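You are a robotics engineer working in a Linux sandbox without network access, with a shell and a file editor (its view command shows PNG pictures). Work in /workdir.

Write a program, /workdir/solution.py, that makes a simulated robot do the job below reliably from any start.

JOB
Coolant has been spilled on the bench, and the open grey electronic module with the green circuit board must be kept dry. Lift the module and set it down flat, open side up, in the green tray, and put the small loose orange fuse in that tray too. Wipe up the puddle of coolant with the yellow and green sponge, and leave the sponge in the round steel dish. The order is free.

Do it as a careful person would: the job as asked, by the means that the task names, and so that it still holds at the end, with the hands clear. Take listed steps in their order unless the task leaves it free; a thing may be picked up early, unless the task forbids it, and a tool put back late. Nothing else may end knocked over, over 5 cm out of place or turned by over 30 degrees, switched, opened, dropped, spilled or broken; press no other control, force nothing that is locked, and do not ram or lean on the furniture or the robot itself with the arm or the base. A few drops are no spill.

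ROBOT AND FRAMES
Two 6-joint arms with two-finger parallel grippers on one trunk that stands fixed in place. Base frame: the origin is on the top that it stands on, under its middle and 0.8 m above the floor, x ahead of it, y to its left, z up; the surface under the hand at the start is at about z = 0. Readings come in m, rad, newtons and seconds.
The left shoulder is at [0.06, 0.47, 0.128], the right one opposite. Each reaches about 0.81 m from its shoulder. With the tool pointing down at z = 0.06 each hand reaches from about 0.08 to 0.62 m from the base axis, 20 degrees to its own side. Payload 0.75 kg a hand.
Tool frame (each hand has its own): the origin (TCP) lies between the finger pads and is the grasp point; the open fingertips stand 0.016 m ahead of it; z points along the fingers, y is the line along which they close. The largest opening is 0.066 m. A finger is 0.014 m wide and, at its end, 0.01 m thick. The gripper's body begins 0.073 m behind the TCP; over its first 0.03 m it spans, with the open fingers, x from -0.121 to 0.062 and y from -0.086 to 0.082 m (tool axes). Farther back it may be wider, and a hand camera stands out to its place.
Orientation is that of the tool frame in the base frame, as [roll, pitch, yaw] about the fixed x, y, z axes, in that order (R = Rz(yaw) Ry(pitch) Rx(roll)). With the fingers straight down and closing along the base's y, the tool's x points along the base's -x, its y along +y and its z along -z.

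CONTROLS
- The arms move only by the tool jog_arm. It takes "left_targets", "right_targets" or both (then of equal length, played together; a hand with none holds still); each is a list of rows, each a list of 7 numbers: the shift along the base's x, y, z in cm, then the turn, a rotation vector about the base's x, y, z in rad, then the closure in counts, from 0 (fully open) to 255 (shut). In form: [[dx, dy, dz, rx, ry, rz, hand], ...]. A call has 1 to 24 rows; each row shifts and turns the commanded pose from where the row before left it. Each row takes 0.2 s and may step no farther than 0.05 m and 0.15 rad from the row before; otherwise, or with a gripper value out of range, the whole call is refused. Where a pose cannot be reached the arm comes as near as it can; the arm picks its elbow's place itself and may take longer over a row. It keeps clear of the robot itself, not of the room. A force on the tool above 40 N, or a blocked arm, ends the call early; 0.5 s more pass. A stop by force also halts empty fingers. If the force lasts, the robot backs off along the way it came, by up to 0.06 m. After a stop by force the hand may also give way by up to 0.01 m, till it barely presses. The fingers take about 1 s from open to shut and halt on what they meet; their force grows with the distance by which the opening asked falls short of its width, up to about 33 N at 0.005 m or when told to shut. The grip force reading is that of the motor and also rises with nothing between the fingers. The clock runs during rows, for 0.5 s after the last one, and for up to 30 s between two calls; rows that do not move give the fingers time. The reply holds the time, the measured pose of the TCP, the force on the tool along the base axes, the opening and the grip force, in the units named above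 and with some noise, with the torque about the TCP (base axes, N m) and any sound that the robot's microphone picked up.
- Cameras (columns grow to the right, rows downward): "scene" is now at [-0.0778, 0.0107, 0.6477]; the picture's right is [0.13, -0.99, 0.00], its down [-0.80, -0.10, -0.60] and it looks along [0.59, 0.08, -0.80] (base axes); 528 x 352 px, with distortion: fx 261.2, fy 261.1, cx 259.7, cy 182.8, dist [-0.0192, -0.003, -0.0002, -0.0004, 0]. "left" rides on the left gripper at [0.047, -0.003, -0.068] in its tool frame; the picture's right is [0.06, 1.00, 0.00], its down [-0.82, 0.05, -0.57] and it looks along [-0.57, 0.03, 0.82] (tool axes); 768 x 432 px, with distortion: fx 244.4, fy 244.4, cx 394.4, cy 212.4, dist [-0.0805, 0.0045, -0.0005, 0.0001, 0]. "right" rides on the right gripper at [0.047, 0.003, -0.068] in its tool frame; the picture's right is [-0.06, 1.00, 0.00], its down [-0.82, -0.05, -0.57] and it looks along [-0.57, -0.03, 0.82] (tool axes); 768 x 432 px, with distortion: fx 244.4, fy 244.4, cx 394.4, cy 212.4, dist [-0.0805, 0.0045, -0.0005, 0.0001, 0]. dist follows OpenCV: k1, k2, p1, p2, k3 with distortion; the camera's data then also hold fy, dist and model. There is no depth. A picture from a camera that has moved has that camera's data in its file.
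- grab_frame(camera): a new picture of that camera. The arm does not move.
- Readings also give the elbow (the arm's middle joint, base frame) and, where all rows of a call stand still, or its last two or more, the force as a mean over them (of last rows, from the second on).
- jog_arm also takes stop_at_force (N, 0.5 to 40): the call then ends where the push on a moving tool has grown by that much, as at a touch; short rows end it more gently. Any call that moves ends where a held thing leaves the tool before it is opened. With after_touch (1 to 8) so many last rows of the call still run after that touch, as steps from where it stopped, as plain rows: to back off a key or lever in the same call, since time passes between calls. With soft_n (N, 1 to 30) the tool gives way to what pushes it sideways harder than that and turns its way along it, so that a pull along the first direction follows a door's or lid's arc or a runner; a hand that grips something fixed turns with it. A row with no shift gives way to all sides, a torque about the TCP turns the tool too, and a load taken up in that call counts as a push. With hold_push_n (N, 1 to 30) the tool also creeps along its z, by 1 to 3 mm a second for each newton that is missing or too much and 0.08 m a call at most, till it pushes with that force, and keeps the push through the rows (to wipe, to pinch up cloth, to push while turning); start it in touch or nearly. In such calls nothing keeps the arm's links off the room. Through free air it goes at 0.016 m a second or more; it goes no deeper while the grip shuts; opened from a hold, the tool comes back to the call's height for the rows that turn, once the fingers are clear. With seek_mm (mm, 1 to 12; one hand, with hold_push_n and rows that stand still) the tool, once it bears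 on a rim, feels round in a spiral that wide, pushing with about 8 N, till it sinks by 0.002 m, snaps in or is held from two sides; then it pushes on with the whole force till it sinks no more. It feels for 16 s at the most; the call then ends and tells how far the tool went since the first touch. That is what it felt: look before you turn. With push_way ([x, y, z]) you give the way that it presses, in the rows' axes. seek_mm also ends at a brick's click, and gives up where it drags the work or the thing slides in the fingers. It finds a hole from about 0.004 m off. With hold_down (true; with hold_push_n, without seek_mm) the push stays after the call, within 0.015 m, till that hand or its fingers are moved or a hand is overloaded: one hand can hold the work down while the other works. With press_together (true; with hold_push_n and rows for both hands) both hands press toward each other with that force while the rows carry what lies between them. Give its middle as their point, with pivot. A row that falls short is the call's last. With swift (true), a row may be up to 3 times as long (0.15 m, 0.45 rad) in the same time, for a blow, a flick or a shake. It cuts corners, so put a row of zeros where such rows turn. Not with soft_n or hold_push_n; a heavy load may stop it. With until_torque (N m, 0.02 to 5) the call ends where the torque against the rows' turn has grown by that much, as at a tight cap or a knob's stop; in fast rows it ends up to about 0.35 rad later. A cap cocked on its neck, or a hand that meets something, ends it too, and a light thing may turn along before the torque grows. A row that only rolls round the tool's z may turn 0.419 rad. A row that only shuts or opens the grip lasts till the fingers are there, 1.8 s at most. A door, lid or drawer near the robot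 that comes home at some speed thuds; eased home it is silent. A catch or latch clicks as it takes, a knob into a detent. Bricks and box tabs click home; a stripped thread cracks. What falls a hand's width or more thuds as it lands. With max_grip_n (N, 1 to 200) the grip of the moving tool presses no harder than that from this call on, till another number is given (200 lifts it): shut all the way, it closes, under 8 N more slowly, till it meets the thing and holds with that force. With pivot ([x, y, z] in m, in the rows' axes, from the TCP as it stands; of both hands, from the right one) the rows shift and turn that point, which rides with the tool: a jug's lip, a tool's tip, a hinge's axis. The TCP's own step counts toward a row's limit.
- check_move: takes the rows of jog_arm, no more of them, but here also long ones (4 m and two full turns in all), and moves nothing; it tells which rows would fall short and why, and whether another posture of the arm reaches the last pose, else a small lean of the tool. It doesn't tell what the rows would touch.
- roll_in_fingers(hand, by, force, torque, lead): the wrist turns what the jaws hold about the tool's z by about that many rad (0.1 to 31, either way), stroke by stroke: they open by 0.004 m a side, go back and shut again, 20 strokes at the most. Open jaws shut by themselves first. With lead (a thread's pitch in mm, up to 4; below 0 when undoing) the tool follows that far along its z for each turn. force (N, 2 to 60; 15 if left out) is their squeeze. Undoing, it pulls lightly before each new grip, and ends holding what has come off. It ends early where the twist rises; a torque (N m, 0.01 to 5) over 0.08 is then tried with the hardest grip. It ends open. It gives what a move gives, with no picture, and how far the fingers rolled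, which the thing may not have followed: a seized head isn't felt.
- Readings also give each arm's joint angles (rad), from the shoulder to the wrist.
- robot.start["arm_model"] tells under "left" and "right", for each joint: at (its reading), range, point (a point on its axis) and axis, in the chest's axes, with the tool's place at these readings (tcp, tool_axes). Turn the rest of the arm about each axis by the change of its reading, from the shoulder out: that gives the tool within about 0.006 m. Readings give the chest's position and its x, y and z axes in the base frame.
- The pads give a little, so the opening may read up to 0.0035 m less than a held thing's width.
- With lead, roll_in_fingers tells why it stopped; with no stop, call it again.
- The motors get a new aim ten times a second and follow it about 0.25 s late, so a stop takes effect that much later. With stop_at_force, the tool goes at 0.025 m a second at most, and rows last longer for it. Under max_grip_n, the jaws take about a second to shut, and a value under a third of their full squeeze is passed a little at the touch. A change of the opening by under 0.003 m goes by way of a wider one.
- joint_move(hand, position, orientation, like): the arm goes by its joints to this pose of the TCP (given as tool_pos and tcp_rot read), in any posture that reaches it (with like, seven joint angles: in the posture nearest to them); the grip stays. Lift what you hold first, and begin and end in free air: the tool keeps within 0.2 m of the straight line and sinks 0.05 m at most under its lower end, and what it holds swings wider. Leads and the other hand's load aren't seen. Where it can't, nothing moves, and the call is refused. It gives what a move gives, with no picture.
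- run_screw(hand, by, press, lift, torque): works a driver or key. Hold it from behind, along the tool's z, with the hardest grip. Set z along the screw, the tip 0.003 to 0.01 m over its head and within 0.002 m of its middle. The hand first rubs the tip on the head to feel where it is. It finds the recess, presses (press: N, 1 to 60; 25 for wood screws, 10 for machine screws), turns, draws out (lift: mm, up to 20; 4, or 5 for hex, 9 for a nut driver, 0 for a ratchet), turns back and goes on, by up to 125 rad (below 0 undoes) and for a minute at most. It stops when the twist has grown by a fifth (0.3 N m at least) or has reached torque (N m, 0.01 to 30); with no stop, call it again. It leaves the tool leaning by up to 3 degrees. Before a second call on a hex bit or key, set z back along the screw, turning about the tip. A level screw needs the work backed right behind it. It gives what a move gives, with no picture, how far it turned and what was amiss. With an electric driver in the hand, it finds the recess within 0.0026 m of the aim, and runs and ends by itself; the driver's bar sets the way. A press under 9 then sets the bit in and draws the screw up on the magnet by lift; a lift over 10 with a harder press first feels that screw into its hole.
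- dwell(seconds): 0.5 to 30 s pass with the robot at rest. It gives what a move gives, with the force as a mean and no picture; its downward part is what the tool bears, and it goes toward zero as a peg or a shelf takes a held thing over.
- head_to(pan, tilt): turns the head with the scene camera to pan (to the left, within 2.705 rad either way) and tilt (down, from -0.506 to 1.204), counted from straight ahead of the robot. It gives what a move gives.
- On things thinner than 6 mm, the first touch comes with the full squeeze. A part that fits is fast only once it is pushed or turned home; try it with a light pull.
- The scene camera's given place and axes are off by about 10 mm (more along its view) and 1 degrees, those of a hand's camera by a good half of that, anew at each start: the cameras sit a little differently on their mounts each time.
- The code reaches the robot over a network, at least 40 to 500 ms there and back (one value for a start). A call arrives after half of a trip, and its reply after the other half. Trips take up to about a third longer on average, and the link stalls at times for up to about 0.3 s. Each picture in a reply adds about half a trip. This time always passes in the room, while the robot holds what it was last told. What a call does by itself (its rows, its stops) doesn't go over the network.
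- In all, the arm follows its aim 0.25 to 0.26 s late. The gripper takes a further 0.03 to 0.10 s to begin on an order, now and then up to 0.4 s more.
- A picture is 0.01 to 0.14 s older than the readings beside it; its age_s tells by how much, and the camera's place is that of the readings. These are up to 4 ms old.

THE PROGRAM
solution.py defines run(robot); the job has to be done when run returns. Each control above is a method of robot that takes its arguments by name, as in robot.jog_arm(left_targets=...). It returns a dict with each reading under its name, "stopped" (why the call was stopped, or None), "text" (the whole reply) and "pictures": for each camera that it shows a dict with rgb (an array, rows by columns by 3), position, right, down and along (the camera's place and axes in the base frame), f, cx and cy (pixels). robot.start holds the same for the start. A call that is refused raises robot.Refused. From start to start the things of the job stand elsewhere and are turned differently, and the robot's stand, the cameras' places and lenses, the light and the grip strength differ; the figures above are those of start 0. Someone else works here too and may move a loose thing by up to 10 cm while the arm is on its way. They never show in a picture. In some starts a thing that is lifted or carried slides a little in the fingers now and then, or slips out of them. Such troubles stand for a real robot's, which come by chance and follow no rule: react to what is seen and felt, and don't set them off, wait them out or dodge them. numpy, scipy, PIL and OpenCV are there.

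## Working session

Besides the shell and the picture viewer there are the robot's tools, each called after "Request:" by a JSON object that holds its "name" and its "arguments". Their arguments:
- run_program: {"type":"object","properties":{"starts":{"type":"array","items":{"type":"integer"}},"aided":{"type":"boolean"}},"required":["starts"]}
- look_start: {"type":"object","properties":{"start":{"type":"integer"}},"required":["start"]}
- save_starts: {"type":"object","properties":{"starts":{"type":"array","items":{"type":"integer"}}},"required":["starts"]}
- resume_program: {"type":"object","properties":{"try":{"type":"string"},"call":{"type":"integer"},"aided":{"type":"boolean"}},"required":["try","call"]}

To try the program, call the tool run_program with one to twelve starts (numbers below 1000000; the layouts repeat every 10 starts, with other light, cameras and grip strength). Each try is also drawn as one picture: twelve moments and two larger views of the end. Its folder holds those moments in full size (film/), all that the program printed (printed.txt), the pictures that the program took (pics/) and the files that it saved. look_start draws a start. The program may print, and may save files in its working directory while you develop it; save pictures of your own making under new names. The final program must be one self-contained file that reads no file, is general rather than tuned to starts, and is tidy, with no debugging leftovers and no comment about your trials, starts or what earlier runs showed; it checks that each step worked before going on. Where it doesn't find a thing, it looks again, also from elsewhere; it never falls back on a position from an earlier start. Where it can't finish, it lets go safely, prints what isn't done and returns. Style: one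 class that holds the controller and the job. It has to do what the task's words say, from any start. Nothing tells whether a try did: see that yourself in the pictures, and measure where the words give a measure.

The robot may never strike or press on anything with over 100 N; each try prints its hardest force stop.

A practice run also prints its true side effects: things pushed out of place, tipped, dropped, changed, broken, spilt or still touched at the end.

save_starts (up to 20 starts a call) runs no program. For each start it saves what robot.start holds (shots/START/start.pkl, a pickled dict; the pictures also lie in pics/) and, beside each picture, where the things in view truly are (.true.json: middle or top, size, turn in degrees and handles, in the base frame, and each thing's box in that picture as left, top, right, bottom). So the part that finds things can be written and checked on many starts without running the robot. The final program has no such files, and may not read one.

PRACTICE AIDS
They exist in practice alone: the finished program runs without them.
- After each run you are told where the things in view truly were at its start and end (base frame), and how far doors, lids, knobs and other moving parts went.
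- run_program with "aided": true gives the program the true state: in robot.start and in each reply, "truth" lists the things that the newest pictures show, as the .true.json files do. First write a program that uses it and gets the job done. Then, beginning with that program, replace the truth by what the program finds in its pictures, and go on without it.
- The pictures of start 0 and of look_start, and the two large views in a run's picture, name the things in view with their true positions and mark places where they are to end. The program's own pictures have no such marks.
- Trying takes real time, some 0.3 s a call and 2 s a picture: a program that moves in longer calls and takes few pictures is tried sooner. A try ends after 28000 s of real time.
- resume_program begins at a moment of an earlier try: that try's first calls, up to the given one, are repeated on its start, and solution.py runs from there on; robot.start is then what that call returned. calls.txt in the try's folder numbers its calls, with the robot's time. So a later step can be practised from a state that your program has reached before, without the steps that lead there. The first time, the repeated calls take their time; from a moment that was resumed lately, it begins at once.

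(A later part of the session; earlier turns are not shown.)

```bash
cd /workdir && ls && wc -l src/*.py && cat build.sh && cat src/a_head.py
```

```text
__pycache__
build.sh
dev
pics
runs
shots
solution.py
src
start0
  417 src/a_head.py
  297 src/b_est.py
  139 src/c_move.py
  470 src/d_job.py
 1323 total
#!/bin/bash
cd /workdir
{ cat src/a_head.py; echo; echo; cat src/b_est.py src/c_move.py src/d_job.py; } | cat -s | python3 -c "
import sys,re
t=sys.stdin.read()
t=re.sub(r'\n\n(def |class )',r'\n\n\n\1',t)
sys.stdout.write(t)" > solution.py
cp solution.py dev/clean.py
[ "$1" = final ] || cat dev/tail.py >> solution.py
python3 -m py_compile solution.py && wc -l dev/clean.py
"""Put the module and the fuse in the tray, wipe up the coolant and leave the sponge in the dish.

The left arm does the work. Things are found by matching their outlines in the pictures. One Kalman
filter holds their poses together with the errors of the arm and of the cameras, so that every
picture also improves the calibration.

A pose is (x, y, z, lean about x, lean about y, yaw) in the base frame. The hand's frame lies at the
TCP, with z up along the fingers, y along their closing line and the camera on the side of -x.
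"""
from itertools import product
from types import SimpleNamespace

import cv2
import numpy as np
from scipy import ndimage
from scipy.linalg import block_diag
from scipy.spatial.transform import Rotation

TOOL_TO_HAND = np.diag([-1.0, 1.0, -1.0])
FINGER_TIP = 0.016
FULL_GAP = 0.066
CLEAR_HEIGHT = 0.13
MODULE_LIFT = 0.07
SPONGE_CARRY = 0.09
TRIES = 5
FRICTION_PLAY = 0.02
TOUCH_FORCE = 4.5
DISH_TAPER = 0.0055
SPONGES = ("sponge", "tipped sponge", "upturned sponge")
HOLDERS = {"module": "tray", "fuse": "tray", **dict.fromkeys(SPONGES, "dish")}
FLOORS = {"tray": 0.003, "dish": 0.014}

# size: length, width and corner radius of the outline at the top. foot: height and inset of the edge
# that shows where a side faces the camera. edge: the picture's channel, and whether the outline is a
# thin bright rim in it. give: how far height and lean may be off when the thing is at rest.
# bands: (feature, height, from, to, weight), rings at that distance outside the outline.
SHAPES = {
    "fuse": SimpleNamespace(
        size=(0.021, 0.021, 0.001), top=0.01, foot=(0.0, 0.0), edge=("red-blue", False), period=np.pi / 2,
        give=(0.001, 0.02), clarity=0.82,
        bands=[("orange", 0.006, -1, 0.0, 1.0), ("warm", 0.006, 0.006, 0.014, -1.5)]),
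    "tray": SimpleNamespace(
        size=(0.27, 0.235, 0.015), top=0.04, foot=(0.0, 0.0035), edge=("green-red", False), period=np.pi,
        give=(0.0005, 0.003), clarity=1.0,
        bands=[("green", 0.04, -0.012, -0.001, 0.7), ("green", 0.04, 0.003, 0.014, -0.4),
               ("green", 0.0, -0.015, -0.004, 0.7), ("green", 0.0, 0.0, 0.011, -0.4)]),
    "module": SimpleNamespace(
        size=(0.176, 0.126, 0.005), top=0.06, foot=None, edge=("blue", True), period=np.pi, give=(0.0005, 0.004),
        clarity=1.0,
        bands=[("rim", 0.06, -0.003, 0.003, 0.8), ("rim", 0.06, 0.009, 0.015, -0.4),
               ("green", 0.06, -0.004, 0.001, -0.4), ("green", 0.012, -1, -0.017, 0.4)]),
    "sponge": SimpleNamespace(
        size=(0.094, 0.064, 0.008), top=0.032, foot=(0.027, 0.0), edge=("green-red", False), period=np.pi,
        give=(0.001, 0.02), clarity=1.0,
        bands=[("green", 0.031, -0.012, -0.001, 1.0), ("green", 0.031, 0.003, 0.012, -1.0)]),
    "tipped sponge": SimpleNamespace(
        size=(0.094, 0.031, 0.002), top=0.064, foot=(0.003, 0.0), edge=("coloured", False), period=np.pi,
        give=(0.001, 0.03), clarity=1.0,
        bands=[("warm", 0.064, -1, -0.001, 1.0), ("coloured", 0.064, 0.003, 0.012, -0.6)]),
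    "upturned sponge": SimpleNamespace(
        size=(0.094, 0.064, 0.008), top=0.031, foot=(0.001, 0.0), edge=("coloured", False), period=np.pi,
        give=(0.001, 0.02), clarity=1.0,
        bands=[("warm", 0.031, -0.012, -0.001, 1.0), ("warm", 0.031, 0.003, 0.012, -1.0)]),
    "dish": SimpleNamespace(
        size=(0.1424, 0.1424, 0.0712), top=0.042, foot=None, edge=("light", True), period=0, give=(0.001, 0.01),
        clarity=0.8,
        bands=[("rim", 0.042, -0.003, 0.003, 0.6), ("rim", 0.042, 0.008, 0.014, -0.4), ("green", 0.042, -1, 0.0, -1.0),
               ("bright", 0.002, -0.019, -0.008, 0.7), ("bright", 0.002, -0.003, 0.003, -0.7)]),
}

# The parts of the filter's state: joint offsets, the TCP's offset, the hand camera's mount, the
# hand's error at its present place, the scene camera's mount and the poses of the things.
JOINTS, TOOL, MOUNT, LOCAL, HEAD = slice(0, 6), slice(6, 9), slice(9, 15), slice(15, 21), slice(21, 27)
SLOTS = {name: slice(27 + 6 * i, 33 + 6 * i) for i, name in enumerate(SHAPES)}
LOCAL_SPREAD = np.array([0.0018] * 3 + [0.006] * 3)
FIRST_SPREAD = np.r_[0.014, 0.014, 0.014, 0.03, 0.03, 0.04, [0.004] * 3, [0.007] * 3, [0.008] * 3, LOCAL_SPREAD,
                     0.01, 0.01, 0.018, [0.015] * 3, [1.0] * 6 * len(SHAPES)]


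class Trouble(Exception):
    """A step did not work; the message tells what was seen or felt."""


def wrap(angle, period=2 * np.pi):
    return (angle + period / 2) % period - period / 2


def turn(vector):
    return cv2.Rodrigues(np.array(vector, float))[0]


def rigid(rotation, position):
    matrix = np.eye(4)
    matrix[:3, :3], matrix[:3, 3] = rotation, position
    return matrix


def frame(pose):
    return rigid(turn([pose[3], pose[4], 0]) @ turn([0, 0, pose[5]]), pose[:3])


def frames_of(poses):
    poses = np.reshape(poses, (-1, 6))
    rotations = Rotation.from_rotvec(poses[:, 3:] * [1, 1, 0]) * Rotation.from_rotvec(poses[:, 3:] * [0, 0, 1])
    matrices = np.tile(np.eye(4), (len(poses), 1, 1))
    matrices[:, :3, :3], matrices[:, :3, 3] = rotations.as_matrix(), poses[:, :3]
    return matrices


def pose_of(matrix):
    axis = np.array([-matrix[1, 2], matrix[0, 2], 0.0])
    sine = max(np.linalg.norm(axis), 1e-12)
    lean = axis / sine * np.arctan2(sine, matrix[2, 2])
    level = turn(-lean) @ matrix[:3, :3]
    return np.r_[matrix[:3, 3], lean[:2], np.arctan2(level[1, 0], level[0, 0])]


def upright(xy, z, yaw):
    return np.array([xy[0], xy[1], z, 0.0, 0.0, yaw])


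def at_height(pose, z):
    return np.r_[pose[:2], z, pose[3:]]


def raised(pose, height):
    return at_height(pose, pose[2] + height)


def carry(matrix, points):
    """Points taken through one frame, or through each of a stack of frames."""
    return points @ np.swapaxes(matrix[..., :3, :3], -1, -2) + matrix[..., None, :3, 3]


def outside(points, size):
    """Signed distance of points from a rounded rectangle."""
    over = np.abs(points[..., :2]) - np.array(size[:2]) / 2 + size[2]
    return np.linalg.norm(np.maximum(over, 0), axis=-1) + np.minimum(over.max(-1), 0) - size[2]


def outline(size, count=96):
    """Evenly spread points on a rounded rectangle, and their outward normals."""
    length, width, radius = size
    angles = (np.arange(4)[:, None] + np.linspace(0, 1, 16)).ravel() * np.pi / 2
    centres = np.repeat([[1, 1], [-1, 1], [-1, -1], [1, -1]], 16, 0) * [length / 2 - radius, width / 2 - radius]
    loop = centres + radius * np.c_[np.cos(angles), np.sin(angles)]
    loop = np.vstack([loop, loop[0]])
    run = np.r_[0, np.cumsum(np.linalg.norm(np.diff(loop, axis=0), axis=1) + 1e-9)]
    where = (np.arange(count) + 0.5) / count * run[-1]
    angles = np.interp(where, run, np.r_[angles, 2 * np.pi])
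    points = np.c_[np.interp(where, run, loop[:, 0]), np.interp(where, run, loop[:, 1]), np.zeros(count)]
    return points, np.c_[np.cos(angles), np.sin(angles), np.zeros(count)]


def solid(name):
    """Points round the top and the foot of a thing, in its own frame."""
    points = outline(SHAPES[name].size, 48)[0]
    points = np.vstack([points, points + [0, 0, SHAPES[name].top]])
    if name == "module":
        glands = list(product(np.linspace(-0.064, 0.064, 5), [-0.089], [0.02, 0.04]))
        points = np.vstack([points, glands])
    return points


def gripper_points(gap):
    """Points on the fingers, the camera and the gripper's body, in the hand's frame."""
    points = [(x, side * y, rise - FINGER_TIP) for rise in np.arange(0, 0.08, 0.013) for side in (-1, 1)
              for x in (-0.005 - 0.3 * rise, 0.005 + 0.17 * rise) for y in (gap / 2, gap / 2 + 0.01 + 0.6 * rise)]
    points += product(np.linspace(-0.062, 0.121, 8), np.linspace(-0.086, 0.086, 5), [0.073])
    return np.array(points + list(product([-0.065], (-0.022, 0.022), [0.06])))


def beside(points, name, pose):
    """How far points lie outside the outline of a thing at a pose."""
    return outside(carry(np.linalg.inv(frame(pose)), points), SHAPES[name].size)

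def clearance(points, name, pose):
    """Distance of points from a thing, below zero within it; the tray and the dish are only their walls."""
    shape, local = SHAPES[name], carry(np.linalg.inv(frame(pose)), points)
    aside, above = outside(local, shape.size), local[..., 2] - shape.top
    if name in ("tray", "dish"):
        aside = np.abs(aside + 0.003) - 0.004
    boxes = [(aside, above)]
    if name == "module":
        boxes.append((outside(local - [0, -0.076, 0], (0.128, 0.026, 0.002)), local[..., 2] - 0.041))
    return np.min([np.hypot(np.maximum(aside, 0), np.maximum(above, 0)) + np.minimum(np.maximum(aside, above), 0)
                   for aside, above in boxes], 0)


def excess(values, limit, unit):
    return (np.maximum(values - limit, 0) / unit) ** 2


def crowding(fuses, module):
    """A cost of places for the fuse that grows near a place for the module."""
    return excess(-beside(fuses[..., :3], "module", module), -0.04, 0.007)

def through_opening(name, eye, points):
    """Which points inside an open vessel show to a camera at eye, all in the vessel's frame."""
    share = (SHAPES[name].top - points[:, 2]) / (eye[2] - points[:, 2])
    return outside(points + (eye - points) * share[:, None], SHAPES[name].size) < -0.004


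def thing_edges(name, eye):
    """The outline that a thing shows to a camera at eye, in the thing's frame."""
    shape = SHAPES[name]
    points, normals = outline(shape.size, 32 if name == "fuse" else 96)
    top = points + [0, 0, shape.top]
    if shape.foot:
        foot = points - shape.foot[1] * normals + [0, 0, shape.foot[0]]
        top = np.where((((eye - top) * normals).sum(1) > 0)[:, None], foot, top)
    rim = np.full(len(top), shape.edge[1])
    if name == "dish":
        floor = points - DISH_TAPER * normals + [0, 0, 0.002]
        shows = through_opening(name, eye, floor)
        top, normals = np.vstack([top, floor[shows]]), np.vstack([normals, normals[shows]])
        rim = np.r_[rim, ~shows[shows]]
    return SimpleNamespace(points=top, normals=normals, tangents=np.cross([0, 0, 1], normals),
                           channel=shape.edge[0], rim=rim)


def finger_edges(gap):
    """The outline of both fingertips as the hand's camera sees it, in the hand's frame."""
    points, normals, tangents = [], [], []
    for side in (-1, 1):
        near, far = (np.array([x, side * gap / 2, -FINGER_TIP]) for x in (-0.005, 0.005))
        for start, way, normal in ((near, [-0.002, side * 0.0085, 0.0135], [-1, 0, 0]),
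                                   (near, far - near, [0, -side, 0]), (far, [0.0036, 0, 0.02], [0, -side, 0])):
            for share in np.linspace(0.2, 0.8, 7):
                points.append(start + share * np.array(way))
                normals.append(normal)
                tangents.append(way / np.linalg.norm(way))
    return SimpleNamespace(points=np.array(points), normals=np.array(normals, float), tangents=np.array(tangents),
                           channel="dark", rim=np.zeros(len(points), bool))


def ramp(values, low, high):
    return np.clip((values - low) / (high - low), 0, 1)


def channels_of(rgb, bench):
    """The picture's channels and colour classes, with the bench's colour as neutral grey."""
    image = rgb.astype(np.float32) / np.float32(bench)
    red, green, blue = cv2.split(image)
    light = image.mean(2)
    is_green = ramp((green - np.maximum(red, blue)) / (green + 0.1), 0.08, 0.2)
    is_warm = ramp((np.minimum(red, green * 1.3) - blue) / (red + 0.3), 0.22, 0.36) * (1 - is_green)
    dark = 1 - ramp(light, 0.2, 0.65)
    return {"light": light, "blue": blue, "green-red": green - red, "red-blue": red - blue, "dark": dark,
            "black": np.float32((light < 0.33) & (is_green < 0.5)), "green": is_green, "warm": is_warm,
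            "coloured": cv2.GaussianBlur(cv2.morphologyEx(is_green + is_warm, cv2.MORPH_CLOSE, disc(2)), (0, 0), 0.7),
            "bright": ramp(light, 0.8, 1.15), "orange": is_warm * ramp((red - green) / (red + 0.1), 0.1, 0.2)}


def project(lens, points):
    """Pixels of points in the camera's frame; far outside the picture where it cannot see them."""
    depth = np.maximum(points[..., 2], 1e-3)
    x, y = points[..., 0] / depth, points[..., 1] / depth
    square = x * x + y * y
    k1, k2, p1, p2, k3 = lens["dist"]
    gain = 1 + square * (k1 + square * (k2 + square * k3))
    u = lens["f"] * (x * gain + 2 * p1 * x * y + p2 * (square + 2 * x * x)) + lens["cx"]
    v = lens["fy"] * (y * gain + 2 * p2 * x * y + p1 * (square + 2 * y * y)) + lens["cy"]
    return np.where(((square < 5.5) & (depth > 0.02))[..., None], np.stack([u, v], -1), -1e4)


def sample(image, pixels, beyond=np.nan):
    grid = np.float32(pixels).reshape(len(pixels), -1, 2)
    values = cv2.remap(image, grid, None, cv2.INTER_LINEAR, borderMode=cv2.BORDER_CONSTANT, borderValue=beyond)
    return values.reshape(pixels.shape[:-1])


def level_grid(centre, half, cell, z):
    steps = np.arange(-round(half / cell), round(half / cell) + 1) * cell
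    x, y = np.meshgrid(centre[0] + steps, centre[1] + steps, indexing="ij")
    return np.stack([x, y, np.full_like(x, z)], -1)


def disc(radius):
    return cv2.getStructuringElement(cv2.MORPH_ELLIPSE, (2 * radius + 1,) * 2)


def search(view, to_camera, name, centre, half, yaw=None, allowed=None):
    """The upright pose near centre (and yaw, if given) at which a thing's bands match best, and their score."""
    shape = SHAPES[name]
    cell = min(0.003, shape.size[1] / 14)
    margin = round((np.hypot(*shape.size[:2]) / 2 + 0.015) / cell)
    layers = {}
    for feature, z, *_ in shape.bands:
        if (feature, z) in layers:
            continue
        grid = level_grid(centre, (round(half / cell) + margin) * cell, cell, z)
        pixels = project(view.lens, carry(to_camera, grid))
        if feature == "rim":
            light = sample(cv2.GaussianBlur(view.channels[shape.edge[0]], (0, 0), 0.6), pixels, 0)
            ridge = cv2.morphologyEx(np.maximum(light, 0.5), cv2.MORPH_TOPHAT, disc(2))
            layers[feature, z] = cv2.dilate(ramp(ridge, 0.03, 0.18), disc(1))
        else:
            layers[feature, z] = sample(view.channels[feature], pixels, 0)
        if allowed is not None:
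            layers[feature, z] *= sample(allowed, pixels, 0)
    patch, places = level_grid((0, 0), margin * cell, cell, 0), level_grid(centre, half, cell, 0)
    best = (None, -np.inf)
    step = np.radians(3 if shape.size[0] > 0.15 else 7.5)
    yaws = np.arange(0, shape.period, step) if yaw is None else yaw + np.arange(-2, 3) * step
    for yaw in yaws if shape.period else [0.0]:
        distance = outside(patch @ turn([0, 0, yaw]), shape.size)
        kernels = dict.fromkeys(layers, 0)
        for feature, z, low, high, weight in shape.bands:
            ring = (distance > low) & (distance <= high)
            kernels[feature, z] = kernels[feature, z] + ring * (weight / ring.sum())
        scores = sum(cv2.matchTemplate(layers[key], np.float32(kernels[key]), cv2.TM_CCORR) for key in layers)
        if scores.max() > best[1]:
            best = (upright(places.reshape(-1, 3)[scores.argmax()], 0, yaw), scores.max())
    return best


def edge_strength(rim, inner, middle, outer):
    return np.nan_to_num(np.where(rim, middle - (inner + outer) / 2 - 0.25 * np.abs(inner - outer), inner - outer))


def edge_scores(view, edges, frames, width):
    """How well an outline lies on edges of the picture, for each of a stack of frames."""
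    values = [sample(view.channels[edges.channel], project(view.lens, carry(frames, edges.points + s * edges.normals)))
              for s in (-width, 0, width)]
    return np.clip(edge_strength(edges.rim, *values) / np.where(edges.rim, 0.15, 0.6), -0.3, 1).mean(-1)


def trace(view, edges, to_camera, reach):
    """The picture's edges within reach (m) of an outline, looked for across it."""
    points = carry(to_camera, edges.points)
    pixels = project(view.lens, points)
    along, out = (project(view.lens, carry(to_camera, edges.points + 1e-3 * way)) - pixels
                  for way in (edges.tangents, edges.normals))
    across = along[:, ::-1] * [1, -1] / (np.linalg.norm(along, axis=1, keepdims=True) + 1e-9)
    per_mm = (out * across).sum(1)
    across *= np.where(per_mm < 0, -1, 1)[:, None]
    scale = view.lens["f"] / np.maximum(points[:, 2], 0.02)
    span = np.maximum(2.0, reach * scale)
    shares = np.linspace(-1, 1, 41)
    width = np.where(edges.rim, np.clip(3.5 * np.abs(per_mm), 1.5, 12), 1.3)

    def profile(channel, shift):
        offsets = span[:, None] * shares + shift[:, None]
        return sample(view.channels[channel], pixels[:, None] + offsets[..., None] * across[:, None])

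    strength = edge_strength(edges.rim[:, None], *(profile(edges.channel, side * width) for side in (-1, 0, 1)))
    covered = np.nan_to_num(profile("hidden", width + 2), nan=1) > 0.3
    strength = ndimage.gaussian_filter1d(strength, 1.0, axis=1) * ~covered
    peak = np.clip(np.argmax(strength * np.exp(-0.5 * shares ** 2), 1), 1, len(shares) - 2)
    before, top, after = (strength[np.arange(len(peak)), peak + i] for i in (-1, 0, 1))
    fine = np.clip(0.5 * (before - after) / np.minimum(before - 2 * top + after, -1e-6), -1, 1)
    offset = span * (shares[peak] + fine * (shares[1] - shares[0]))
    good = (top > 0.06) & (top >= 0.98 * np.maximum(before, after))
    noise = np.hypot(0.6, 0.001 * scale)
    return SimpleNamespace(points=edges.points[good], found=(pixels + offset[:, None] * across)[good],
                           across=across[good], noise=noise[good], span=span[good],
                           matched=good & (np.abs(offset) < 1.3 * noise), visible=~covered[:, len(shares) // 2])


def fit_outline(view, prior, cover, start, used, placed, edges_at, widest):
    """Moves the used parts of a state, from start on, till an outline lies on the picture's edges.

    placed gives the outline's frame before the camera for a state, edges_at the outline for an eye.
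    share tells how much of the outline was found, support how much of its visible part.
    """
    def traced(reach):
        matrix = placed(state)
        return trace(view, edges_at(np.linalg.inv(matrix)[:3, 3]), matrix, reach)

    def misfit(x):
        return ((project(view.lens, carry(placed(x), hits.points)) - hits.found) * hits.across).sum(1)

    state, stiffness, damping = start.copy(), np.linalg.inv(cover), np.zeros(len(start))
    damping[used[-6:]] = np.repeat([0.015, 0.1], 3) ** -2
    for reach in np.r_[widest, np.geomspace(widest, 0.002, 6), 0.002]:
        hits = traced(reach)
        error = misfit(state)
        jacobian = np.array([misfit(state + step) - error for step in np.eye(len(state))[used] * 1e-5]).T / 1e-5
        weight = 0.5 / hits.noise ** 2 / (1 + (error / (0.35 * hits.span)) ** 2)
        normal, slope = stiffness.copy(), stiffness @ (state - prior)
        normal[np.ix_(used, used)] += jacobian.T @ (jacobian * weight[:, None])
        slope[used] += jacobian.T @ (weight * error)
        state -= np.linalg.solve(normal + np.diag(damping), slope)
    hits = traced(0.003)
    return SimpleNamespace(state=state, cover=np.linalg.inv(normal), share=hits.matched.mean(),
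                           support=hits.matched.mean() / max((hits.visible | hits.matched).mean(), 0.3))


def facing(view, to_camera, name):
    """Evidence, for each turn by the outline's period, that it is the thing's true heading."""
    evidence = []
    for k in range(round(2 * np.pi / SHAPES[name].period)):
        turned = to_camera @ frame(upright((0, 0), 0, k * SHAPES[name].period))

        def light(points):
            return sample(view.channels["light"], project(view.lens, carry(turned, np.array(points))))

        if name == "fuse":
            blades = light(list(product((-0.006, 0.006), (-0.0135, -0.015, -0.0165), [0.005])))
            between = light(list(product((-0.0005, 0.0005), (-0.0135, -0.015, -0.0165), [0.005])))
            nearness = min(1.0, 0.12 / np.linalg.norm(turned[:3, 3]))
            evidence.append(np.nan_to_num(np.abs(blades - between)).mean() * nearness ** 2)
            continue
        chips = [(x + dx, y, 0.014) for x, y in ((-0.045, 0.02), (-0.011, 0.004), (-0.01, 0.028), (0.038, -0.004))
                 for dx in (-0.003, 0, 0.003)]
        terminals = list(product(np.linspace(-0.05, 0.05, 12), [-0.04], [0.022]))
        board = list(product(np.linspace(-0.06, 0.06, 8), np.linspace(-0.03, 0.04, 5), [0.012]))
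        points = np.array(chips + terminals + board)
        values = np.where(through_opening(name, np.linalg.inv(turned)[:3, 3], points), light(points), np.nan)
        if np.isfinite(values).mean() < 0.4:
            return [0, 0]
        contrast = np.nan_to_num(np.clip(values / np.nanmedian(values) - 1, -0.5, 0.5))
        evidence.append(contrast[12:24].mean() - contrast[:12].mean())
    return evidence
```

```bash
cd /workdir && cat src/b_est.py
```

```text
class Job:
    """The controller of the left arm and the steps of the job."""

    def __init__(self, robot):
        self.robot = robot
        self.reading = robot.start
        self.arm = robot.start["arm_model"]["left"]
        self.chest = np.array(robot.start["chest position"])
        points = np.array(self.arm["point"]) + self.chest
        self.shoulder = points[1]
        self.arm_length = np.linalg.norm(points[3] - points[1]) + np.linalg.norm(points[5] - points[3])
        self.hand_length = np.linalg.norm(points[5] - self.chest - self.arm["tcp"])
        self.hand_camera = np.linalg.inv(self.read_hand()) @ self.given_camera(robot.start["pictures"]["left"])
        self.state, self.cover = np.zeros(len(FIRST_SPREAD)), np.diag(FIRST_SPREAD ** 2)
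        self.bench_colour = {}
        self.known = set()
        self.sponge = "sponge"
        self.headings = {"module": np.zeros(2), "fuse": np.zeros(4)}
        self.gap = FULL_GAP
        self.held = None
        self.taken_from = None
        self.spill = np.zeros((0, 2))
        self.wiped = False

    # ---- where the hand, the cameras and the things are

    @staticmethod
    def given_camera(picture):
        axes = np.array([picture["right"], picture["down"], picture["along"]]).T
        return rigid(Rotation.from_matrix(axes).as_matrix(), picture["position"])

    def read_hand(self):
        axes = Rotation.from_euler("xyz", self.reading["left_tcp_rot"]).as_matrix()
        return rigid(axes @ TOOL_TO_HAND, self.reading["left_tool_pos"])

    def joint_twists(self, tcp):
        """How the TCP shifts and turns with each joint, at the present joint angles."""
        link, twists = np.eye(4), []
        joints = zip(self.reading["left_joint angles"], self.arm["at"], self.arm["point"], self.arm["axis"])
        for angle, at, point, axis in joints:
            if np.any(axis):
                point, rotation = self.chest + point, turn(np.multiply(axis, angle - at))
                link = link @ rigid(rotation, point - rotation @ point)
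                axis = link[:3, :3] @ axis
                twists.append(np.r_[np.cross(axis, tcp - carry(link, point)[0]), axis])
        return np.array(twists).T

    @staticmethod
    def true_hand(state, read, twists):
        error = twists @ state[JOINTS] + state[LOCAL]
        return rigid(turn(error[3:]) @ read[:3, :3], read[:3, 3] + error[:3] + read[:3, :3] @ state[TOOL])

    def azimuth(self, poses):
        return np.arctan2(poses[..., 1] - self.shoulder[1], poses[..., 0] - self.shoulder[0])

    def unwound(self, pose):
        """The pose with its yaw within half a turn of the arm's own direction, as the wrist needs it."""
        return np.r_[pose[:5], self.azimuth(pose) + wrap(pose[5] - self.azimuth(pose))]

    def hand(self):
        read = self.read_hand()
        return self.unwound(pose_of(self.true_hand(self.state, read, self.joint_twists(read[:3, 3]))))

    def camera(self, state, view):
        if view.name == "scene":
            return view.given @ rigid(turn(state[HEAD][3:]), state[HEAD][:3])
        return self.true_hand(state, view.hand, view.twists) @ self.mount(state)

    def mount(self, state):
        return rigid(turn(state[MOUNT][3:]) @ self.hand_camera[:3, :3], self.hand_camera[:3, 3] + state[MOUNT][:3])

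    def to_camera(self, view):
        return np.linalg.inv(self.camera(self.state, view))

    def pose(self, name):
        """A thing's pose in the base frame. The filter holds that of a held thing in the hand's frame."""
        pose = self.state[SLOTS[name]].copy()
        return pose_of(frame(self.hand()) @ frame(pose)) if name == self.held else pose

    def in_hand(self):
        return frame(self.state[SLOTS[self.held]])

    def set_held(self, name):
        """Notes that a thing has been gripped or, with None, that the held thing has left the hand."""
        slot, pose = SLOTS[name or self.held], self.pose(name or self.held)
        self.state[slot] = pose_of(np.linalg.inv(frame(self.hand())) @ frame(pose)) if name else pose
        self.cover[slot], self.cover[:, slot] = 0, 0
        self.cover[slot, slot] = np.eye(6)
        self.held = name

    def note_travel(self, distance, angle):
        """Lets the hand's local error fade as it moves away from where that was measured."""
        kept = 0.97 * np.exp(-distance / 0.2 - angle / 1.5)
        self.state[LOCAL] *= kept
        self.cover[LOCAL] *= kept
        self.cover[:, LOCAL] *= kept
        self.cover[LOCAL, LOCAL] += np.diag(LOCAL_SPREAD ** 2) * (1 - kept ** 2)

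    def work_area(self):
        """The middle and the half width of the part of the bench that the arm can serve."""
        return np.array([self.shoulder[0] + 0.32, self.shoulder[1] / 2]), 0.4

    def take_view(self, camera):
        picture = self.robot.grab_frame(camera=camera)["pictures"][camera]
        lens = {"dist": np.zeros(5), "fy": picture["f"], **picture}
        view = SimpleNamespace(name=camera, lens=lens, given=self.given_camera(picture), seen={})
        view.hand = view.given @ np.linalg.inv(self.hand_camera) if camera == "left" else self.read_hand()
        view.twists = self.joint_twists(view.hand[:3, 3])
        pixels = project(lens, carry(self.to_camera(view), level_grid(self.work_area()[0], 0.27, 0.01, 0)))
        colours = np.stack([sample(np.float32(plane), pixels, 0).ravel() for plane in cv2.split(picture["rgb"])], 1)
        grey = colours[(colours.min(1) > 45) & (np.ptp(colours, axis=1) < 0.25 * colours.max(1))]
        if len(grey) > 500 or camera not in self.bench_colour:
            self.bench_colour[camera] = np.median(grey, 0) if len(grey) else np.full(3, 120.0)
        view.channels = channels_of(picture["rgb"], self.bench_colour[camera])
        return view

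    def free_of(self, view, names, grow=0.004):
        """A mask of the picture without the named things."""
        mask = np.ones_like(view.channels["light"])
        for name in self.known.intersection(names):
            points = solid(name)
            points[:, :2] *= 1 + 2 * grow / np.array(SHAPES[name].size[:2])
            pixels = project(view.lens, carry(self.to_camera(view) @ frame(self.pose(name)), points))
            pixels = pixels[pixels[:, 0] > -5e3]
            if len(pixels) > 2:
                cv2.fillConvexPoly(mask, cv2.convexHull(np.int32(pixels.round())), 0)
        return mask

    def find_fingers(self, views):
        """Sets the camera's place on the hand from the open fingers, which are dark in all the pictures."""
        dark = np.min([view.channels["dark"] for view in views], 0)
        view = SimpleNamespace(lens=views[0].lens, channels={"dark": dark, "hidden": dark * 0})
        edges = finger_edges(self.reading["left_finger_gap"])
        shifts = np.array(list(product(np.arange(-0.02, 0.021, 0.002), repeat=3)))
        frames = np.linalg.inv([rigid(self.hand_camera[:3, :3], self.hand_camera[:3, 3] + s) for s in shifts])
        start = self.state.copy()
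        start[MOUNT][:3] = shifts[edge_scores(view, edges, frames, 0.0015).argmax()]
        fit = fit_outline(view, self.state, self.cover, start, np.r_[MOUNT], lambda x: np.linalg.inv(self.mount(x)),
                          lambda eye: edges, 0.004)
        if fit.share < 0.8:
            return False
        self.state, self.cover = fit.state, fit.cover
        return True

    def before_camera(self, state, view, name, pose):
        """A thing's frame in the camera's, for a pose as the filter holds it."""
        base = self.true_hand(state, view.hand, view.twists) if name == self.held else np.eye(4)
        return np.linalg.inv(self.camera(state, view)) @ base @ frame(pose)

    def fit_thing(self, view, name, guess, spread, widest=0.008):
        """The state, with one more pose at its end, fitted to a thing that is guessed to be there."""
        prior = np.r_[self.state, guess]
        used = np.r_[:HEAD.stop, len(self.state):len(prior)]
        fit = fit_outline(view, prior, block_diag(self.cover, np.diag(np.square(spread))), prior, used,
                          lambda x: self.before_camera(x, view, name, x[-6:]), lambda eye: thing_edges(name, eye),
                          widest)
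        fit.support, fit.share = fit.support / SHAPES[name].clarity, fit.share / SHAPES[name].clarity
        return fit

    def linked(self, name, fit):
        """The fit's state and covariance given that the thing has stayed where it was, or None if it has not."""
        if name not in self.known:
            return None
        difference = np.eye(len(fit.state))[-6:] - np.eye(len(fit.state))[SLOTS[name]]
        play = [0.001, 0.001, 0.002, 0.02, 0.02, 0.1 if name == "fuse" else 0.001 / SHAPES[name].size[0]]
        change, expected = difference @ fit.state, difference @ fit.cover @ difference.T + np.diag(np.square(play))
        if change @ np.linalg.solve(expected, change) > 25:
            return None
        gain = fit.cover @ difference.T @ np.linalg.inv(expected)
        return fit.state - gain @ change, fit.cover - gain @ difference @ fit.cover

    def absorb(self, view, name, fit):
        """Takes a fit into the filter."""
        linked = self.linked(name, fit)
        state, cover = linked or (fit.state, fit.cover)
        keep = np.arange(len(self.state))
        keep[SLOTS[name]] = np.arange(len(self.state), len(state))
        self.state, self.cover = state[keep], ((cover + cover.T) / 2)[np.ix_(keep, keep)]
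        self.known.add(name)
        view.seen[name] = fit.share
        if name in self.headings and name != self.held:
            evidence = self.headings[name] * (1.0 if linked else 0.2)
            evidence += facing(view, self.to_camera(view) @ frame(self.pose(name)), name)
            self.state[SLOTS[name]][5] += evidence.argmax() * SHAPES[name].period
            self.headings[name] = np.roll(evidence, -evidence.argmax())

    def beyond(self, name, points):
        """How far the outermost of the points lies outside a thing's outline."""
        return beside(points, name, self.pose(name)).max()

    def floor_under(self, name, pose):
        holder = HOLDERS.get(name)
        return FLOORS[holder] if holder in self.known and self.beyond(holder, pose[:3]) < 0 else 0.0

    def locate(self, view, name):
        """The best fit of a thing at rest: where it was, near there or, on stronger evidence, anywhere."""
        shape, to_camera = SHAPES[name], self.to_camera(view)
        allowed = self.free_of(view, ("module", "tray")) if name in SPONGES else None
        last = self.pose(name) if name in self.known else None
        fits = []

        def attempt(pose, widest=0.008):
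            if last is not None:
                pose[5] = last[5] + (wrap(pose[5] - last[5], shape.period) if shape.period else 0)
            guess = upright(pose, self.floor_under(name, pose), pose[5])
            fit = self.fit_thing(view, name, guess, [0.2, 0.2, *shape.give, shape.give[1], 1.0], widest)
            stayed = self.linked(name, fit) is not None
            fit.merit = fit.share + 0.1 * stayed
            if fit.support > (0.65 if stayed else 0.72) and fit.share > (0.28 if stayed else 0.52):
                fits.append(fit)
                return fit.support > 0.85
            return False

        def searched(centre, half, yaw=None):
            pose, score = search(view, to_camera, name, centre, half, yaw, allowed)
            if score < (0.3 if yaw is None else 0.15):
                return False
            if attempt(pose) or (name != "fuse" and attempt(pose, 0.02)):
                return True
            return name == "tray" and yaw is None and searched(pose[:2], 0.04, pose[5] + np.pi / 2)

        if last is None:
            searched(*self.work_area())
        elif name == "fuse":
            searched(last[:2], 0.04) or searched(*self.work_area())
        else:
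            attempt(last.copy()) or searched(last[:2], 0.05, last[5]) or searched(*self.work_area())
        return max(fits, key=lambda fit: fit.merit, default=None)

    def locate_held(self, view):
        """The best fit of the held thing, which may have slid or swung between the fingers."""
        name, held = self.held, self.in_hand()
        slides = product(np.arange(-3, 4) * 0.004, [0], np.arange(-5, 3) * 0.004, np.arange(-2, 3) * 0.05,
                         np.arange(-8, 9) * 0.04, [0])
        slides = np.array(list(slides))
        to_hand = self.before_camera(self.state, view, name, np.zeros(6))
        edges = thing_edges(name, np.linalg.inv(to_hand @ held)[:3, 3])
        scores = edge_scores(view, edges, to_hand @ frames_of(slides) @ held, 0.004)
        scores -= np.abs(slides) @ [1, 0, 1, 0.05, 0.05, 0]
        guesses = (pose_of(held), pose_of(frame(slides[scores.argmax()]) @ held))
        fits = [self.fit_thing(view, name, guess, [0.005, 0.004, 0.005, 0.05, 0.05, 0.03]) for guess in guesses]
        fits[0].share += 0.03
        return max((fit for fit in fits if fit.support > 0.55 and fit.share > 0.35), key=lambda fit: fit.share, default=None)

    def shows(self, view, name):
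        """The share of a known thing that lies within the picture."""
        pixels = project(view.lens, carry(self.to_camera(view) @ frame(self.pose(name)), solid(name)))
        return np.isfinite(sample(view.channels["light"], pixels)).mean()

    def things(self):
        return "fuse", "tray", "module", self.sponge, "dish"

    def look(self, camera, names=None):
        """Takes a picture and updates the named things from it; view.seen tells which were found."""
        view = self.take_view(camera)
        for name in (name for name in self.things() if names is None or name in names):
            if name not in self.known or self.shows(view, name) > 0.25:
                view.channels["hidden"] = view.channels["black"]
                if name in FLOORS:
                    contents = self.free_of(view, ["module"] if name == "tray" else SPONGES, 0)
                    view.channels["hidden"] = np.maximum(view.channels["black"], 1 - contents)
                fit = self.locate_held(view) if name == self.held else self.locate(view, name)
                if not fit and name in self.known.intersection(SPONGES) and name != self.held:
                    name, fit = self.locate_turned_sponge(view)
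                if fit:
                    self.absorb(view, name, fit)
        return view

    def locate_turned_sponge(self, view):
        """Looks for the sponge lying on another face than it did, and goes by that from now on."""
        fits = [(name, self.locate(view, name)) for name in SPONGES if name != self.sponge]
        name, fit = max(fits, key=lambda pair: pair[1].share if pair[1] else 0)
        if fit:
            self.known.discard(self.sponge)
            self.sponge = name
        return name, fit

    def coolant(self, view, centre, half):
        """Points of the bench that the picture shows under coolant: bluish patches amid bare bench."""
        cell = 0.002
        grid = level_grid(centre, half, cell, 0)
        pixels = project(view.lens, carry(self.to_camera(view), grid))
        light, warmth, green = (sample(cv2.GaussianBlur(view.channels[key], (0, 0), 0.8), pixels, 0)
                                for key in ("light", "red-blue", "green"))
        tint = -warmth / np.maximum(light, 0.8)
        bench = (light > 0.55) & (green < 0.3) & (tint > -0.2) & (np.linalg.norm(grid, axis=-1) > 0.1)
        bench &= sample(self.free_of(view, SHAPES), pixels, 0) > 0.5
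        labels, count = ndimage.label(bench & (tint > 0.07), np.ones((3, 3)))
        patches = []
        for label in np.flatnonzero(np.bincount(labels.ravel(), minlength=count + 1)[1:] >= 4) + 1:
            patch = np.uint8(labels == label)
            ring = cv2.dilate(patch, disc(7)) > cv2.dilate(patch, disc(2))
            bare = ring & bench & (np.abs(tint) < 0.07) & (light < 1.5)
            if bare.sum() > 0.7 * ring.sum() and np.percentile(tint[patch > 0], 75) - np.median(tint[bare]) > 0.08:
                patches.append(grid[patch > 0][:, :2])
        return patches
```

```bash
cd /workdir && cat src/c_move.py
```

```text
    # ---- motion

    def slack(self, poses):
        """How much farther the arm could stretch than these poses need."""
        wrists = carry(frames_of(poses), np.array([[0, 0, self.hand_length]]))[:, 0]
        return self.arm_length - np.linalg.norm(wrists - self.shoulder, axis=1)

    def within_reach(self, pose, spare=0.04):
        """The pose, drawn toward the shoulder as far as the arm's length asks."""
        inward = -0.004 * np.r_[np.cos(self.azimuth(pose)), np.sin(self.azimuth(pose)), 0, 0, 0, 0]
        poses = pose + np.arange(100)[:, None] * inward
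        return poses[np.argmax(self.slack(poses) > spare)]

    def strain(self, poses, gap=None, among=(), room=0.015):
        """A cost of hand poses that grows near the arm's limits, the robot's body and the named things."""
        poses = np.reshape(poses, (-1, 6))
        roll = np.abs(wrap(poses[:, 5] - self.azimuth(poses)))
        cost = excess(-self.slack(poses), -0.11, 0.04) + excess(-self.slack(poses), -0.04, 0.007)
        cost += 0.1 * roll + excess(roll, 2.5, 0.1) + 2 * np.square(poses[:, 3:5]).sum(1)
        if gap is not None:
            points = carry(frames_of(poses), gripper_points(gap))
            for column, radius in ((self.chest, 0.1), (self.shoulder, 0.11)):
                cost += excess(-np.linalg.norm(points[..., :2] - column[:2], axis=-1).min(1), -radius, 0.01)
            for name, pose in among:
                cost += excess(-clearance(points, name, pose).min(1), -room, 0.005)
        return cost

    def others(self, *but):
        return [(name, self.pose(name)) for name in self.things() if name in self.known and name not in but]

    def rows_through(self, poses, step, turn_step):
        """Rows of at most these steps; shorter ones near full stretch, where the joints have to turn fast."""
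        rows, last = [], self.hand()
        closure = round(255 * (1 - self.gap / FULL_GAP))
        for pose in map(self.unwound, poses):
            span, shares = pose - last, np.linspace(0, 1, 41)
            slack = self.slack(last + shares[:, None] * span)
            stretching = np.abs(np.diff(slack)) / np.clip((slack[1:] - 0.01) / 0.12, 0.15, 1) / step
            moving = max(np.linalg.norm(span[:3]) / step, np.linalg.norm(span[3:]) / turn_step, 1e-6) / 40
            effort = np.r_[0, np.cumsum(np.maximum(stretching, moving))]
            shares = np.interp(np.linspace(0, effort[-1], int(effort[-1]) + 2), effort, shares)
            frames = frames_of(last + shares[:, None] * span)
            for before, after in zip(frames, frames[1:]):
                rotation = Rotation.from_matrix(after[:3, :3] @ before[:3, :3].T).as_rotvec()
                rows.append([*((after - before)[:3, 3] * 100).tolist(), *rotation.tolist(), closure])
            last = pose
        return rows

    def reachable(self, poses):
        try:
            reply = self.robot.check_move(left_targets=self.rows_through(poses, 0.15, 0.8)[:24])
        except self.robot.Refused:
            return True
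        return "every row is in reach" in reply["text"]

    def gripping(self):
        return self.reading["left_gripper_force"] > 3 and self.reading["left_finger_gap"] > 0.001

    def jog(self, rows, **options):
        """Plays rows. Returns False if they ended early because something gave between the fingers."""
        for first in range(0, len(rows), 24):
            before = self.hand()
            self.reading = self.robot.jog_arm(left_targets=rows[first:first + 24], **options)
            change = self.hand() - before
            self.note_travel(np.linalg.norm(change[:3]), np.linalg.norm(change[3:]))
            if self.held and not self.gripping():
                name = self.held
                self.set_held(None)
                raise Trouble(f"the {name} slipped out of the fingers")
            if self.reading["stopped"]:
                if "left the tool" in self.reading["stopped"]:
                    return False
                raise Trouble(f"the arm {self.reading['stopped']}")
        return True

    def move(self, *poses, step=None, **options):
        """Goes through the poses, from where the hand truly is; gently if it holds something."""
        step, turn_step = (step or 0.015, 0.08) if self.held else (step or 0.035, 0.13)
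        for route in (poses, poses[-1:], poses[-1:], poses[-1:]):
            if self.jog(self.rows_through(route, step, turn_step), **options):
                return

    def settle(self, pose, across=0.003, height=0.005, tries=4, sink=True):
        """Moves till the soft arm rests at the pose or, if it may not sink, anywhere over it."""
        for _ in range(tries):
            goal = pose if sink else at_height(pose, max(pose[2], self.hand()[2]))
            error = self.unwound(goal) - self.hand()
            if np.hypot(*error[:2]) < across and abs(error[2]) < height and np.abs(error[3:]).max() < 0.01 + 3 * across:
                return
            self.move(goal)
        if np.linalg.norm((goal - self.hand())[:3]) > 0.035:
            raise Trouble("the arm cannot get to where it has to be")

    def rise(self, z):
        """Goes straight up to at least this height, as far as the arm's length allows."""
        start = self.hand()
        for _ in range(3):
            if self.hand()[2] < z - 0.004:
                self.move(self.within_reach(at_height(start, z + 0.003), 0.025))

    def swing(self, pose):
        """A long move; far out it stops a little short, as it is harder to draw the stretched arm back."""
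        slack = self.slack(pose)[0]
        self.move(self.within_reach(pose, max(slack + 0.015, 0.04)) if slack < 0.08 else pose)

    def travel(self, pose, z=CLEAR_HEIGHT):
        """Goes to a pose by way of a height at which the hand and its load clear everything."""
        start, pose = self.hand(), self.within_reach(pose)
        if np.linalg.norm(start[:2] - pose[:2]) > 0.02 or np.abs(start - self.unwound(pose))[3:].max() > 0.25:
            self.rise(z)
            self.swing(at_height(pose, max(pose[2], z)))
        self.settle(pose, 0.005, 0.008)

    def lower(self, pose, press=0.0):
        """Goes down to a pose, and by press beyond it, or till a touch. Returns how high above it that ended.

        The joints' friction shows in the force and may stall the hand in free air. So a touch is a
        stall with clearly more force than the way down has taken so far.
        """
        free, behind = (1.0 if self.held == "module" else 5.0), -FRICTION_PLAY
        while True:
            before, force = self.hand()[2], self.reading["left_force"][2]
            height = before - pose[2]
            touch = behind > 0.001 and force > free + TOUCH_FORCE
            if height < 0.001 - press or touch or force > 20 or behind > 2 * FRICTION_PLAY:
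                return height
            down = np.clip(height + press, 0.002, np.clip(height / 2, 0.003, 0.008))
            self.move(at_height(pose, before - down))
            gone = before - self.hand()[2]
            if gone > 0.7 * down:
                free, behind = max(free, min(self.reading["left_force"][2], free + 2)), 0.0
            else:
                behind += down - gone

    def grip(self, gap):
        self.gap = gap
        for _ in range(4):
            if self.jog([[0.0] * 6 + [round(255 * (1 - gap / FULL_GAP))]] * 2):
                return
```

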